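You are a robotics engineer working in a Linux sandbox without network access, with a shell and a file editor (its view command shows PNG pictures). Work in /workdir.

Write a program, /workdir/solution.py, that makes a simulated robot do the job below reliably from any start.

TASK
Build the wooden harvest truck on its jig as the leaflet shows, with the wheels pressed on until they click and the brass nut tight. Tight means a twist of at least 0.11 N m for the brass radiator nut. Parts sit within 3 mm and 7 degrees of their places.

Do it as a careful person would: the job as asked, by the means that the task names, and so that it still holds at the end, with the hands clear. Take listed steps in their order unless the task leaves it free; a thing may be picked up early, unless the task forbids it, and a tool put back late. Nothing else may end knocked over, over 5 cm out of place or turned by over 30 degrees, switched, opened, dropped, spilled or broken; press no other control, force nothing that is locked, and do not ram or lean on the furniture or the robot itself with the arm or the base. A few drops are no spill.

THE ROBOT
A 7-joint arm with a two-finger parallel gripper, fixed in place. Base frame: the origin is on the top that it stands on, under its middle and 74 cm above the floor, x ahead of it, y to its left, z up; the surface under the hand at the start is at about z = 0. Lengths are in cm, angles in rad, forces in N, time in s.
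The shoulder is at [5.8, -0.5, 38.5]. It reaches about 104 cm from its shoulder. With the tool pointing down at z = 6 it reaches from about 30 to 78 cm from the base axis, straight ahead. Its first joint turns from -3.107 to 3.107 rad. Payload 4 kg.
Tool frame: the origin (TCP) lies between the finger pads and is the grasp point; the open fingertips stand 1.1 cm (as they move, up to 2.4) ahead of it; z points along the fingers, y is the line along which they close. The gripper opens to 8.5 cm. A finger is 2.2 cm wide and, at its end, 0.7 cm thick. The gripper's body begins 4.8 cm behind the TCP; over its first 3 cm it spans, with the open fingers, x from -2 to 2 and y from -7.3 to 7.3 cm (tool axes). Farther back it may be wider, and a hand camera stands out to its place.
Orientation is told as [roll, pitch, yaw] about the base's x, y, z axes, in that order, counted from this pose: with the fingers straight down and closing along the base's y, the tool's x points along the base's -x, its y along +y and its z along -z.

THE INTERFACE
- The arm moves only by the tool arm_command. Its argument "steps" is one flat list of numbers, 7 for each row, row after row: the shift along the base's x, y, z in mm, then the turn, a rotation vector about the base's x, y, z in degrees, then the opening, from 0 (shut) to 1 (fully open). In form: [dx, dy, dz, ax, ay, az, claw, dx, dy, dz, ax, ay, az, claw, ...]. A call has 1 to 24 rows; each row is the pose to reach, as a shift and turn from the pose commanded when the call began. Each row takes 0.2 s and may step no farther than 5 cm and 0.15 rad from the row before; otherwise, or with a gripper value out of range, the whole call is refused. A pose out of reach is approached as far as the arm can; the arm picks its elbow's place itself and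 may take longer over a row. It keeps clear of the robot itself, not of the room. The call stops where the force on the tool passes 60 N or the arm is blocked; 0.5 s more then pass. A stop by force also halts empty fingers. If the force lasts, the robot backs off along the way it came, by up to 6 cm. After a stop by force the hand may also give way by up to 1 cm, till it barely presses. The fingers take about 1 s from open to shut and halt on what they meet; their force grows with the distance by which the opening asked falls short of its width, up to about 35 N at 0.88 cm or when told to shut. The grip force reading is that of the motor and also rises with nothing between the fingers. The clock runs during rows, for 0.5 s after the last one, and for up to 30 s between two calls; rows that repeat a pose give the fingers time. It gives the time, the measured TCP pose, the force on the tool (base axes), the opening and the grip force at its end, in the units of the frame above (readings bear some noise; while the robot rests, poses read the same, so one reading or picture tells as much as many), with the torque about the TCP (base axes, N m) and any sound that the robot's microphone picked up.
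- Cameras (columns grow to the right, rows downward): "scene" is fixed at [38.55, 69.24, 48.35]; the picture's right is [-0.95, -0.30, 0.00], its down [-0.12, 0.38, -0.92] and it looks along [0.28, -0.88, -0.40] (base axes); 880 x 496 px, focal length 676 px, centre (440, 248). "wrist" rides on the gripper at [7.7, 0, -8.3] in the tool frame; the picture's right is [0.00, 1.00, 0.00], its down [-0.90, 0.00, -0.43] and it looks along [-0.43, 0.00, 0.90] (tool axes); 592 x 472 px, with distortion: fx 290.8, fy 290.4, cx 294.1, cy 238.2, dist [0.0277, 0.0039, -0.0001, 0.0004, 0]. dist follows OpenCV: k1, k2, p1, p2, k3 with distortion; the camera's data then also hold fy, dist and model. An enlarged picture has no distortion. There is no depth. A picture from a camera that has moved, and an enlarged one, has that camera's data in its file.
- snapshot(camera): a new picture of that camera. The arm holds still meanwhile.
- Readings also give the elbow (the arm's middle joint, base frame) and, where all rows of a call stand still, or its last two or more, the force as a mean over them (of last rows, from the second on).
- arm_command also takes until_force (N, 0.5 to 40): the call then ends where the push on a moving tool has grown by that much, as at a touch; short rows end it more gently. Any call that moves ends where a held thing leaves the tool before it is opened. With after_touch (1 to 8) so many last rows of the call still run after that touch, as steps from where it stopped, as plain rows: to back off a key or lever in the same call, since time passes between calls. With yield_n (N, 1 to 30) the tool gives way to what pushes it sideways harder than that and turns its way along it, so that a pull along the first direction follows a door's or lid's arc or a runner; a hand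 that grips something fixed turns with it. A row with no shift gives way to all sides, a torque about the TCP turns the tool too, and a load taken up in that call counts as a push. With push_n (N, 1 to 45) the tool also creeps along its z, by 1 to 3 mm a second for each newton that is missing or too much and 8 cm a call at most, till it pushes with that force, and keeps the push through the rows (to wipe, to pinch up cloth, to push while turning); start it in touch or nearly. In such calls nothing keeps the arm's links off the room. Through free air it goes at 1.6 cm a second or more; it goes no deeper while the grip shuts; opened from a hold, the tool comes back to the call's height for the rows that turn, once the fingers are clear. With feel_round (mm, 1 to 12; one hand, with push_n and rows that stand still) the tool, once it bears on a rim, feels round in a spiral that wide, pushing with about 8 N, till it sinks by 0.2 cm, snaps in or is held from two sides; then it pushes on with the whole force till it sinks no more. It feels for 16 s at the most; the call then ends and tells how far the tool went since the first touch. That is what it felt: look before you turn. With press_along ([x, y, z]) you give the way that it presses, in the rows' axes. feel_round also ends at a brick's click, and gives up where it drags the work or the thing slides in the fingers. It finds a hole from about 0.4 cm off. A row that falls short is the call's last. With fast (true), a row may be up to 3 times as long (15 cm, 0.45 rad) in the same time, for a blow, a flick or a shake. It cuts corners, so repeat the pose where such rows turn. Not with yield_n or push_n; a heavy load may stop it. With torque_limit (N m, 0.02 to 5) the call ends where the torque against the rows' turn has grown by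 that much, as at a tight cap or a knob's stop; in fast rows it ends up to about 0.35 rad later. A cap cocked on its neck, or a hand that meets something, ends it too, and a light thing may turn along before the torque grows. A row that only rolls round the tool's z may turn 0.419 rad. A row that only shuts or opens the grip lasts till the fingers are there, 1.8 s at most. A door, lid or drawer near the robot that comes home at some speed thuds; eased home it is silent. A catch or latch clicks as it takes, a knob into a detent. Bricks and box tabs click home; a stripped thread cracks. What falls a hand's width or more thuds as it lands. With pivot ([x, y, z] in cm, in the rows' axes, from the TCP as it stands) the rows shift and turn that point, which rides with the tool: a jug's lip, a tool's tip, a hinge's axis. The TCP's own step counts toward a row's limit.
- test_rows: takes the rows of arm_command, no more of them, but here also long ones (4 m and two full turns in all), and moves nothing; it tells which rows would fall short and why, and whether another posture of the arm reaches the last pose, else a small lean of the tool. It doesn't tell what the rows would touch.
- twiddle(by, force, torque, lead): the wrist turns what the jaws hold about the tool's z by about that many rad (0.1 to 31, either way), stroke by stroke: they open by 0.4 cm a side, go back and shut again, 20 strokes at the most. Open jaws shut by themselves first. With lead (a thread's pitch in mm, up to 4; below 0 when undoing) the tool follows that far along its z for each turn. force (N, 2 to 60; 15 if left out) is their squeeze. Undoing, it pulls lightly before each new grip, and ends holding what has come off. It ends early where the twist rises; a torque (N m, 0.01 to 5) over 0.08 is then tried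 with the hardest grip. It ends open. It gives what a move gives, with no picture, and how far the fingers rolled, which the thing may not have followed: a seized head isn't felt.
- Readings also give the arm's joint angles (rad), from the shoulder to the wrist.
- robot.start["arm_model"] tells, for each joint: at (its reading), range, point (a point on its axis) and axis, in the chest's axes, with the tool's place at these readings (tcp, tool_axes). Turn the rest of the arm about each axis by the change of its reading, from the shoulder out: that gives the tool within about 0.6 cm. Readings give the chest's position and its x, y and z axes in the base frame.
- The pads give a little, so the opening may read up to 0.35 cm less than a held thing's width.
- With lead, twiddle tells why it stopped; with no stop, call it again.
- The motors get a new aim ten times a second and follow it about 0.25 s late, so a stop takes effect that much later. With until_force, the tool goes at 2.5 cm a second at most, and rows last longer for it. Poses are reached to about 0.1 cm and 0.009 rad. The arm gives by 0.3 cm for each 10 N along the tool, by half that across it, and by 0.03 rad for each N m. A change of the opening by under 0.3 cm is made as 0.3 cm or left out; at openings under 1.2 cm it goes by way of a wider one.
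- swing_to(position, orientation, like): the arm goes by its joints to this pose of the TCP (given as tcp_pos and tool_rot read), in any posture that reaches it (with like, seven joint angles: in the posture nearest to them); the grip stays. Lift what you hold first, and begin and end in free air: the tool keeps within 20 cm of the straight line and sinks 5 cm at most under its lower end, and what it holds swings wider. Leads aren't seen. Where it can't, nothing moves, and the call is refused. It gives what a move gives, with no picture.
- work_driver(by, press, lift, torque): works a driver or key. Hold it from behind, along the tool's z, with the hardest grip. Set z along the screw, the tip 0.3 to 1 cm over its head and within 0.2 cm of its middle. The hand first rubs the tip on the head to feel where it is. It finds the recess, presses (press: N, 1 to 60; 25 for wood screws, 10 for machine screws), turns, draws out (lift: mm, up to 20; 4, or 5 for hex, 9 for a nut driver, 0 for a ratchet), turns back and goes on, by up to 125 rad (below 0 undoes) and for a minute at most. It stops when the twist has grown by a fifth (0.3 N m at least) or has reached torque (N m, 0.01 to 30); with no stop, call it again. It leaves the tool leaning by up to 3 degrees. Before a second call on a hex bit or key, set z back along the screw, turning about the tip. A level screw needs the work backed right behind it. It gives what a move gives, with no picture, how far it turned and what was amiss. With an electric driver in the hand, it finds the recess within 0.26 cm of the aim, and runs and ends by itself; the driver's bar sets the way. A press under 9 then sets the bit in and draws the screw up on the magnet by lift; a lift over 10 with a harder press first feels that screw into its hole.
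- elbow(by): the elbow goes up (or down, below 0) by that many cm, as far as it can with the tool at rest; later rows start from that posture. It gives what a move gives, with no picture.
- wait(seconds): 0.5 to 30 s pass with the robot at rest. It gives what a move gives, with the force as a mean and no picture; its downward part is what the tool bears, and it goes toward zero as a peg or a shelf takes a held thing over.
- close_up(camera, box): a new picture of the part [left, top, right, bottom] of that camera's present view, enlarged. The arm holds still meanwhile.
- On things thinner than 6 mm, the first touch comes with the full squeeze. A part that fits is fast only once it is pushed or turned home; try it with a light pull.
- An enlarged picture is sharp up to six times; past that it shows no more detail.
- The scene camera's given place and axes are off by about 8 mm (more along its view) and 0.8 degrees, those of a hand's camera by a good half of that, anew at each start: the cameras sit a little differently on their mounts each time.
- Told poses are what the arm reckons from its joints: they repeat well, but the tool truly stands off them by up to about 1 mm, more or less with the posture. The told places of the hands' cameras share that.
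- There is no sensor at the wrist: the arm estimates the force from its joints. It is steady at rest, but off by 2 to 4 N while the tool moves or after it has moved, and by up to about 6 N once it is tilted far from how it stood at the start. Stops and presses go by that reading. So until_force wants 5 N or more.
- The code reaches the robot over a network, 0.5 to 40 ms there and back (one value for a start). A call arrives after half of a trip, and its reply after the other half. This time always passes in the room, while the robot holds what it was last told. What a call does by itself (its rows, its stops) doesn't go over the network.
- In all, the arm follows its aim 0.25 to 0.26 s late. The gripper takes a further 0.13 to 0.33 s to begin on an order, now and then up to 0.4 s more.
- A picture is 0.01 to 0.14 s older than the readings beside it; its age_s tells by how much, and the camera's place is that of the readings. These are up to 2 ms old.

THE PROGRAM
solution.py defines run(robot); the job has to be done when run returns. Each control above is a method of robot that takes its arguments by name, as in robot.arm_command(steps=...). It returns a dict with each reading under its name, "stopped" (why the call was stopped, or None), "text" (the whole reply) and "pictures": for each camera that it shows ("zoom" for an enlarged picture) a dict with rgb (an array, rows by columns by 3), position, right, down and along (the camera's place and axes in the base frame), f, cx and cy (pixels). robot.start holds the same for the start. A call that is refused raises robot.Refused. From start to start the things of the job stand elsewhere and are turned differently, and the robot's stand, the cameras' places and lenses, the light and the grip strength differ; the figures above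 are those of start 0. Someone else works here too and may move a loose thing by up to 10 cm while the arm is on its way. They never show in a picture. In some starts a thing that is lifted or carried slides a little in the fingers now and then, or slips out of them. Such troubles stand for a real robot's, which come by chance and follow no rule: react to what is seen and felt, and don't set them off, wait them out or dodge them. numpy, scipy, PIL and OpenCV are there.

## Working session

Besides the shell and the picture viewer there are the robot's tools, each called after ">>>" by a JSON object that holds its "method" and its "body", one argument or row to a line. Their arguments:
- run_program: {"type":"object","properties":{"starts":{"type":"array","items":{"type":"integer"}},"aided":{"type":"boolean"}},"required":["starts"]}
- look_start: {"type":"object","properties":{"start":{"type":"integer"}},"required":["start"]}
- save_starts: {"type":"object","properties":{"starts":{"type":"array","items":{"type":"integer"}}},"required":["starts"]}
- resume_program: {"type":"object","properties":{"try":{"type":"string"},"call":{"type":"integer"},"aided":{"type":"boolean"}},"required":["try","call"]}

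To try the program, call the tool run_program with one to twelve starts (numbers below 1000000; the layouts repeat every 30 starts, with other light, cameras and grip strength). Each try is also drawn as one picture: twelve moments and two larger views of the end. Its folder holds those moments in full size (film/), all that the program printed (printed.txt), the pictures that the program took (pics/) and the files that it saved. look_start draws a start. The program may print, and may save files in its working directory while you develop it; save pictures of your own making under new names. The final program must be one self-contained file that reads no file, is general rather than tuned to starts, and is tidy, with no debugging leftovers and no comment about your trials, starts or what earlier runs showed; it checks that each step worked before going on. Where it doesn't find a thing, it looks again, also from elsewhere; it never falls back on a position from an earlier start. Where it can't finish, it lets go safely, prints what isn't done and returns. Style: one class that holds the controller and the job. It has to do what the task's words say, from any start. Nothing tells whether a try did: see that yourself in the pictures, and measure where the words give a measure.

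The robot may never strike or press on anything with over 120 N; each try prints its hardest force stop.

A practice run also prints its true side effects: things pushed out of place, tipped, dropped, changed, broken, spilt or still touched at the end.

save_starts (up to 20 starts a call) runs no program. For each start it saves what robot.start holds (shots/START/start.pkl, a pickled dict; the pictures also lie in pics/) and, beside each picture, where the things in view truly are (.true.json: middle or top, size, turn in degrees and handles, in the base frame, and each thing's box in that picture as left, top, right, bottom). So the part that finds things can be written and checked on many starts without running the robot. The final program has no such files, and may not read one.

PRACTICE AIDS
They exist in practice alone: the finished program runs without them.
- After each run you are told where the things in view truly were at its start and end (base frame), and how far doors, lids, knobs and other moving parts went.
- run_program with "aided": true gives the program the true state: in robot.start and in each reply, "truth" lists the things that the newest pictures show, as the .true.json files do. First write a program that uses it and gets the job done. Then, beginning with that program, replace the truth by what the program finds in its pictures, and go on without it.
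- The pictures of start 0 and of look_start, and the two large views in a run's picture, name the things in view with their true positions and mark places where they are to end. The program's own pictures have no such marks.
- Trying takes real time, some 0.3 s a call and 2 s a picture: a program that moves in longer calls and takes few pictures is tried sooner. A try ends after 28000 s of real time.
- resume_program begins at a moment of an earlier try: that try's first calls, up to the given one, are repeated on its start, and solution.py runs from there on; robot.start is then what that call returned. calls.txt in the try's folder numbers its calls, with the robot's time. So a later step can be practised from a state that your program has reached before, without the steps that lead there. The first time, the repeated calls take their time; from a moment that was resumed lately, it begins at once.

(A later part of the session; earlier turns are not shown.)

```bash
cd /workdir && grep -v "  fit \|  inspect\|  find\|    arm_command\|    wait\|MISS.*True\|TRUTH\|recover" runs/021_start7/diag.txt | sed -n '/===== 9/,$p' | cut -c1-190 | awk '{k=$0; sub(/^\[[0-9 ]*\]/,"",k); if (seen[substr(k,1,24)]++<4) print}' | head -70
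```

```text
[1347 2539] ===== 9 side
[1347 2539] grasp side cost 1.7 w 0.7 tilt 24 from +z0 to FIT
[1362 2569] DROP side at [30.69 60.16 13.4 ] s 15 of 21
[1368 2576] study side
[1374 2594]   posed 377 2 views side spot [35.36 77.36  5.5 ] ('at', array([35.94, 76.17,  4.93]), 'on truck', array([24.31, -3.07,  0.73]), '+z3') q 0.35 6s
[1374 2594] study side
[1386 2633]   posed 381 4 views side spot [31.4  67.34  1.  ] ('at', array([31.15, 66.62,  4.38]), 'on truck', array([14.77,  1.75,  0.18]), '-x11') q 0.70 16s
[1386 2633]   posed 381 4 views bale spot [31.4  67.34  1.  ] False q 0.00 2s
[1386 2633] grasp side cost 1.7 w 0.7 tilt 24 from +z0 to FIT
[1398 2669] insert side up +z0 tilt 24
[1407 2682] set_on_pins  home [30.52 58.31  4.17]
[1412 2691] ===== 10 side
[1412 2691] grasp side cost 6.0 w 0.4 tilt 4 from -x11 to +x0
[1423 2711] put_down side up -x0 tilt 15
[1431 2731] grasp side cost 5.6 w 0.7 tilt 66 from -x0 to FIT
[1443 2756] insert side up +z0 tilt 24
[1452 2787] set_on_pins  home [35.42 58.26  4.1 ]
[1457 2795] ===== 11 tailgate
[1457 2795] grasp tailgate cost 2.3 w 0.7 tilt 32 from +z0 to FIT
[1474 2823] DROP tailgate at [32.79 64.45 11.06] s 15 of 21
[1480 2832] study tailgate
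[1492 2858]   posed 411 4 views tailgate spot [19.46 58.83  1.  ] False q 0.00 12s
[1492 2858]   posed 411 4 views white pumpkin spot [19.46 58.83  1.  ] ('at', array([19.99, 59.26,  1.54]), 'on truck', array([ 7.43, 12.97, -2.66]), '+x33') q 0.45 14s
[1492 2858] study tailgate
[1504 2918]   posed 415 4 views tailgate spot [48.46 59.37  5.5 ] False q 0.00 10s
[1504 2918]   posed 415 4 views bale spot [48.46 59.37  5.5 ] False q 0.00 2s
[1507 2935] study tailgate
[1519 2973]   posed 420 4 views tailgate spot [34.44 74.85  2.5 ] ('at', array([33.45, 75.5 ,  2.21]), 'on truck', array([23.65, -0.51, -1.99]), '-y1') q 0.90 12s
[1519 2973]   planned tailgate True 29s
[1519 2973] grasp tailgate cost 6.8 w 5.6 tilt 15 from -y1 to +y0
[1530 3017]   planned tailgate True 26s
[1530 3017] put_down tailgate up -y0 tilt 13
[1538 3063] grasp tailgate cost 8.4 w 2.6 tilt 45 from -y0 to -x0
[1549 3098] put_down tailgate up +x0 tilt 45
[1557 3118] grasp tailgate cost 3.1 w 0.7 tilt 50 from +x0 to FIT
[1569 3133] insert tailgate up +z0 tilt 40
[1578 3147] set_on_pins  home [33.04 63.1   4.26]
[1585 3156] ===== 12 orange pumpkin
[1585 3156] grasp orange pumpkin cost 0.6 w 3.5 tilt 8 from +z0 to FIT
[1601 3190] DROP orange pumpkin at [41.52 58.7  10.52] s 6 of 22
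[1607 3197] study orange pumpkin
[1620 3222]   posed 446 4 views orange pumpkin spot [39.93 48.39  1.  ] ('at', array([39.86, 48.8 ,  1.5 ]), 'on truck', array([-3.09, -6.92, -2.7 ]), '+z0') q 0.84 22s
[1620 3222] grasp orange pumpkin cost 0.1 w 3.5 tilt 0 from +z0 to FIT
[1628 3264] SETBACK in grasp stopped in row 7: the force on the tool changed by as much as was asked; the commanded pos at [39.86, 48.91, 3.76] op 4.64
[1631 3270] grasp orange pumpkin cost 0.1 w 3.5 tilt 0 from +z0 to FIT
[1638 3278] SETBACK in grasp stopped in row 7: the force on the tool changed by as much as was asked; the commanded pos at [39.83, 48.81, 3.76] op 4.64
[1641 3285] grasp orange pumpkin cost 0.1 w 3.5 tilt 0 from +z0 to FIT
[1648 3294] SETBACK in grasp stopped in row 7: the force on the tool changed by as much as was asked; the commanded pos at [39.8, 48.84, 3.77] op 4.64
[1658 3308] SETBACK in grasp stopped in row 7: the force on the tool changed by as much as was asked; the commanded pos at [39.8, 48.8, 3.76] op 4.64
[1841 3585] IMPASSE the orange pumpkin could not be fitted
[1841 3585] ===== 13 white pumpkin
[1845 3590] study white pumpkin
[1857 3616]   posed 495 4 views white pumpkin spot [19.99 59.    1.  ] ('at', array([19.99, 59.29,  1.49]), 'on truck', array([ 7.29, 13.  , -2.71]), '+z0') q 0.80 14s
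[1857 3616] grasp white pumpkin cost 0.0 w 3.5 tilt 0 from +z0 to FIT
[1872 3660] DROP white pumpkin at [25.85 60.39  7.43] s 3 of 21
[1878 3668] study white pumpkin
[1892 3699]   posed 503 4 views white pumpkin spot [16.56 70.02  1.  ] ('at', array([16.69, 69.84,  1.51]), 'on truck', array([17.82, 16.37, -2.69]), '+z0') q 0.83 13s
[1892 3699] grasp white pumpkin cost 0.0 w 3.5 tilt 0 from +z0 to FIT
[1903 3727] insert white pumpkin up +z0 tilt 0
[1912 3733] set_on_pins  home [33.02 60.3   5.75]
[1918 3743] END real 3982 s chassis 33.00 51.88 4.20|0.0 0.0 90.0
```

```bash
cd /workdir && cat > dev/brief.sh <<'E'
# usage: brief.sh RUN [from-pattern] [max lines]
grep -v "  fit \|  inspect\|  find\|    arm_command\|    wait\|MISS.*True\|recover \| home \[\|fingers rolled.*None\|study " /workdir/runs/$1/diag.txt | sed -n "/${2:-.}/,\$p" | sed 's/array(//g; s/)//g; s/; the commanded pos[a-z ]*//; s/the force on the tool changed by as much as was asked/FORCE/; s/  */ /g' | cut -c1-170 | awk '{k=$0; sub(/^\[[0-9 ]*\]/,"",k); if ($0 ~ /=====/) delete seen; if (seen[substr(k,1,20)]++<4) print}' | head -${3:-120}
E
bash dev/brief.sh 021_start17 "===== 3"
```

```text
[129 205] ===== 3 wheel
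[129 205] grasp wheel cost 1.0 w 5.0 tilt 0 from +z0 to FIT
[146 229] DROP wheel at [18.81 47.27 12.14] s 34 of 40
[164 271] posed 51 4 views wheel spot [20.52 44.58 5.5 ] ('at', [19.04, 46.18, 6.77], 'on truck', [ 6.91, -1.18, 2.57], '+x27' q 0.97 10s
[164 271] TRUTH wooden truck wheel [32.9, 52.5, 3.5] yaw -135.0 tilt 90 [0.9, 6.1]
[164 271] TRUTH wooden truck wheel [22.9, 42.4, 3.5] yaw -135.0 tilt 90 [0.9, 6.1]
[164 271] TRUTH wooden truck wheel [27.1, 58.3, 3.5] yaw 45.0 tilt 90 [0.9, 6.1]
[164 271] TRUTH wooden truck wheel [19.1, 46.2, 6.8] yaw -165.0 tilt 75 [3.4, 10.1]
[164 271] grasp wheel cost 1.3 w 5.0 tilt 15 from -z15 to FIT
[175 295] insert wheel up -z0 tilt 0
[180 301] SETBACK in insert stopped in row 7: FORCE[17.97, 47.19, 7.11] op 4.97
[182 305] insert wheel up -z0 tilt 0
[187 310] SETBACK in insert stopped in row 7: FORCE[18.06, 47.16, 7.06] op 4.97
[189 314] insert wheel up -z0 tilt 1
[194 319] SETBACK in insert stopped in row 7: FORCE[18.04, 47.14, 7.04] op 4.97
[196 323] insert wheel up -z0 tilt 1
[201 328] SETBACK in insert stopped in row 7: FORCE[18.01, 47.18, 7.06] op 4.97
[322 487] IMPASSE the wheel could not be fitted
[323 488] ===== 4 cab
[323 488] grasp cab cost 2.3 w 5.8 tilt 32 from +z0 to FIT
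[340 524] DROP cab at [27.19 53.06 8.27] s 29 of 35
[352 556] posed 102 2 views cab spot [54.9 67.42 5.5 ] False q 0.00 5s
[361 594] posed 105 3 views cab spot [54.9 67.42 5.5 ] False q 0.00 8s
[376 637] posed 110 4 views cab spot [36.74 26.82 5.5 ] False q 0.00 2s
[388 683] posed 114 2 views cab spot [56.67 69.18 5.5 ] False q 0.00 5s
[403 723] posed 119 4 views cab spot [ 8.16 45.65 1. ] False q 0.00 1s
[415 754] posed 123 4 views cab spot [28.58 18.71 5.5 ] False q 0.00 2s
[430 795] posed 128 4 views cab spot [51.35 64.6 5.5 ] False q 0.00 10s
[439 834] posed 131 3 views cab spot [51.35 64.6 5.5 ] False q 0.00 8s
[454 874] posed 136 4 views cab spot [36.38 27.17 5.5 ] False q 0.00 2s
[464 902] posed 139 2 views cab spot [36.38 26.47 5.5 ] ('at', [37.46, 23.25, 6.9 ], 'on truck', [10. , 28.04, 2.7 ], '+x35' q 0.36 4s
[476 949] posed 143 2 views cab spot [55.96 69.18 5.5 ] False q 0.00 6s
[493 998] posed 148 3 views cab spot [36.38 27.17 5.5 ] ('at', [32.01, 19.26, 5.88], 'on truck', [16.68, 27.03, 1.68], '-z38' q 0.36 5s
[509 1052] posed 153 4 views cab spot [36.38 26.47 5.5 ] False q 0.00 2s
[525 1096] posed 158 4 views cab spot [49.6 69.2 5.5] False q 0.00 11s
[534 1138] posed 161 3 views cab spot [49.6 69.2 5.5] False q 0.00 8s
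[549 1184] posed 166 4 views cab spot [ 8.16 45.65 1. ] False q 0.00 1s
[562 1217] posed 170 3 views cab spot [29.64 19.77 5.5 ] ('at', [37.96, 24.21, 8.26], 'on truck', [ 8.97, 27.72, 4.06], '-y7' q 0.39 5s
[571 1249] posed 173 3 views cab spot [50.64 63.9 5.5 ] False q 0.00 8s
[586 1293] posed 178 4 views cab spot [52.42 65.66 5.5 ] False q 0.00 13s
[592 1326] posed 180 2 views cab spot [52.42 65.66 5.5 ] ('at', [56.91, 69.16, 3.43], 'on truck', [-36.15, 9.18, -0.77], '+z12' q 0.36 9s
[604 1374] posed 184 3 views cab spot [53.48 66.01 2.5 ] False q 0.00 10s
[613 1404] posed 187 2 views cab spot [55.96 67.77 5.5 ] False q 0.00 7s
[631 1456] posed 193 4 views cab spot [52.77 64.6 5.5 ] False q 0.00 14s
[637 1487] posed 195 2 views cab spot [52.77 64.6 5.5 ] ('at', [56.92, 69.12, 3.38], 'on truck', [-36.13, 9.22, -0.82], '+z7' q 0.38 10s
[637 1487] TRUTH teal truck cab [19.7, 102.1, -71.2] yaw 16.0 tilt 90 [-74.0, -68.4]
[637 1487] IMPASSE the cab was not found
[637 1487] ===== 5 grille
[637 1487] grasp grille cost 0.1 w 0.8 tilt 0 from +z0 to FIT
[653 1520] DROP grille at [32.47 57.85 10.91] s 40 of 43
[671 1552] posed 203 4 views grille spot [42.48 52.96 2.5 ] ('at', [42.77, 52.88, 1.4 ], 'on truck', [-14.65, 10.77, -2.8 ], '-y21' q 0.90 14s
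[671 1552] TRUTH silver truck grille [43.3, 53.1, 1.6] yaw -107.0 tilt 105 [0.0, 3.1]
[671 1552] planned grille True 11s
[671 1552] grasp grille cost 7.8 w 3.2 tilt 35 from -y21 to +x0
[682 1592] put_down grille up +x0 tilt 44
[691 1613] grasp grille cost 3.2 w 0.8 tilt 50 from +x0 to FIT
[704 1634] insert grille up +z0 tilt 40
[719 1660] ===== 6 hood
[719 1660] grasp hood cost 2.3 w 4.8 tilt 32 from +z0 to +z0
[731 1688] put_down hood up +z0 tilt 32
[739 1711] grasp hood cost 1.0 w 4.8 tilt 0 from +z0 to FIT
[755 1733] DROP hood at [30.41 54.1 11.5 ] s 19 of 25
[773 1767] posed 228 4 views hood spot [31.86 37.45 1. ] ('at', [31.91, 37.94, 2.42], 'on truck', [ 3.62, 13.69, -1.78], '-y0' q 1.00 15s
[773 1767] TRUTH teal truck hood [31.9, 37.9, 2.4] yaw 118.0 tilt 90 [0.0, 4.8]
[773 1767] grasp hood cost 4.5 w 6.4 tilt 50 from -y0 to +z0
[786 1803] put_down hood up +z0 tilt 40
[789 1819] SETBACK in put_down it found no way there; nothing moved at [5.33, 52.0, 9.88] op 6.4
[791 1821] put_down hood up +z0 tilt 40
[792 1826] SETBACK in put_down it found no way there; nothing moved at [5.26, 52.13, 8.59] op 6.4
[794 1828] put_down hood up +z0 tilt 40
[794 1828] SETBACK in put_down it found no way there; nothing moved at [5.28, 52.13, 10.13] op 6.4
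[797 1839] SETBACK in put_down it found no way there; nothing moved at [5.24, 52.2, 8.77] op 6.4
[836 1941] IMPASSE the hood could not be fitted
[837 1942] ===== 7 nut
[837 1942] grasp nut cost 0.8 w 2.1 tilt 8 from +z0 to +z0
[849 1962] put_down nut up +z0 tilt 8
[857 1978] grasp nut cost 0.2 w 2.1 tilt 0 from +z0 to FIT
[873 2002] DROP nut at [31.03 55.41 10.72] s 15 of 21
[891 2036] posed 243 4 views nut spot [25.53 45.26 5.5 ] ('at', [25.4 , 44.07, 0.84], 'on truck', [ 3.93, 4.75, -3.36], '-z2' q 0.94 13s
[891 2036] posed 243 4 views wheel spot [25.53 45.26 5.5 ] ('at', [22.85, 42.46, 3.51], 'on truck', [ 6.88, 4.11, -0.69], '-z17' q 0.98 13s
[891 2036] posed 243 4 views cab spot [25.53 45.26 5.5 ] False q 0.00 1s
[891 2036] posed 243 4 views hood spot [25.53 45.26 5.5 ] False q 0.00 1s
[891 2036] TRUTH brass radiator nut [25.4, 44.1, 0.9] yaw 46.0 tilt 180 [0.0, 1.7]
[891 2036] planned nut False 14s
[892 2036] IMPASSE the nut could not be fitted
[892 2036] ===== 8 bale
[892 2036] grasp bale cost 1.3 w 3.8 tilt 0 from +z0 to FIT
[896 2072] SETBACK in grasp the bale is not where it was at [13.96, 55.24, 9.43] op 4.93
[914 2106] posed 250 4 views bale spot [14.99 59.45 1. ] ('at', [15.11, 59.71, 0.81], 'on truck', [ 0.23, -13.59, -3.39], '+z1' q 0.98 9s
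[914 2106] TRUTH little hay bale [15.2, 59.7, 0.8] yaw -110.0 tilt 0 [0.0, 1.6]
[914 2106] grasp bale cost 1.6 w 3.8 tilt 8 from +z1 to FIT
[930 2144] DROP bale at [20.32 45.67 8.96] s 18 of 20
[949 2181] posed 258 4 views bale spot [20.58 45.99 5.5 ] ('at', [20.24, 45.7 , 5.02], 'on truck', [ 6.45, -0.03, 0.82], '+z0' q 0.99 15s
[949 2181] posed 258 4 views cab spot [20.58 45.99 5.5 ] False q 0.00 2s
[949 2181] TRUTH little hay bale [20.3, 45.7, 5.0] yaw 45.0 tilt 0 [4.2, 5.8]
[949 2181] ===== 9 side
[949 2181] planned side False 2s
[950 2181] IMPASSE the side could not be fitted
[950 2181] ===== 10 side
[950 2181] grasp side cost 0.4 w 0.7 tilt 0 from +z0 to FIT
[961 2219] insert side up +z0 tilt 0
[975 2239] ===== 11 tailgate
[975 2239] grasp tailgate cost 0.2 w 0.7 tilt 0 from +z0 to FIT
[990 2264] DROP tailgate at [ 7.4 39.99 7.14] s 4 of 17
[1008 2299] posed 276 4 views tailgate spot [ 8.89 41.39 1. ] ('at', [ 7.72, 41.8 , 1.44], 'on truck', [18.04, -6.12, -2.76], '+y22' q 0.85 14s
[1008 2299] TRUTH cream truck tailgate [7.5, 41.3, 1.6] yaw 20.0 tilt 107 [0.0, 3.2]
[1008 2299] planned tailgate True 13s
[1008 2299] grasp tailgate cost 8.3 w 2.6 tilt 48 from +y22 to -x0
[1013 2336] SETBACK in grasp it found no way there; nothing moved at [1.97, 47.62, 8.18] op 3.71
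[1015 2338] planned tailgate True 14s
[1015 2338] grasp tailgate cost 8.3 w 2.6 tilt 48 from +y22 to -x0
[1016 2352] SETBACK in grasp it found no way there; nothing moved at [1.99, 47.59, 9.66] op 3.71
[1018 2355] planned tailgate True 13s
[1018 2355] grasp tailgate cost 8.3 w 2.6 tilt 48 from +y22 to -x0
[1019 2368] SETBACK in grasp it found no way there; nothing moved at [1.99, 47.6, 11.17] op 3.71
[1021 2371] planned tailgate True 14s
[1022 2385] SETBACK in grasp it found no way there; nothing moved at [1.98, 47.57, 12.68] op 3.71
[1081 2691] IMPASSE the tailgate could not be fitted
[1081 2691] ===== 12 orange pumpkin
[1081 2691] grasp orange pumpkin cost 0.4 w 3.5 tilt 0 from +z0 to FIT
```

```bash
cd /workdir; ls; wc -l dev/src/*.py; cat dev/build.sh; cat dev/ed.py
```

```text
dev
pics
runs
shots
solution.py
start0
  227 dev/src/10_head.py
  214 dev/src/20_parts.py
  180 dev/src/30_arm.py
  123 dev/src/40_vision.py
  191 dev/src/45_find.py
   93 dev/src/47_survey.py
  144 dev/src/50_plan.py
  232 dev/src/60_job.py
 1404 total
#!/bin/bash
# usage: build.sh [extra dev file appended instead of the plain run()]
cd /workdir
cat dev/src/*.py > dev/full.py
if [ -n "$1" ]; then cat dev/full.py "$@" > solution.py; else cp dev/full.py solution.py; fi
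def sub(f,a,b,n=1):
    import glob
    f=glob.glob(f'/workdir/dev/src/{f}*')[0] if not f.endswith('.py') else f
    s=open(f).read(); assert s.count(a)>=1,(f,a); open(f,'w').write(s.replace(a,b) if n==0 else s.replace(a,b,n))
def cut(f,a,z,b):
    """replace from the start of a up to (not including) z"""
    import glob
    f=glob.glob(f'/workdir/dev/src/{f}*')[0]
    s=open(f).read(); i=s.index(a); j=len(s) if z is None else s.index(z,i+1); open(f,'w').write(s[:i]+b+s[j:])
```

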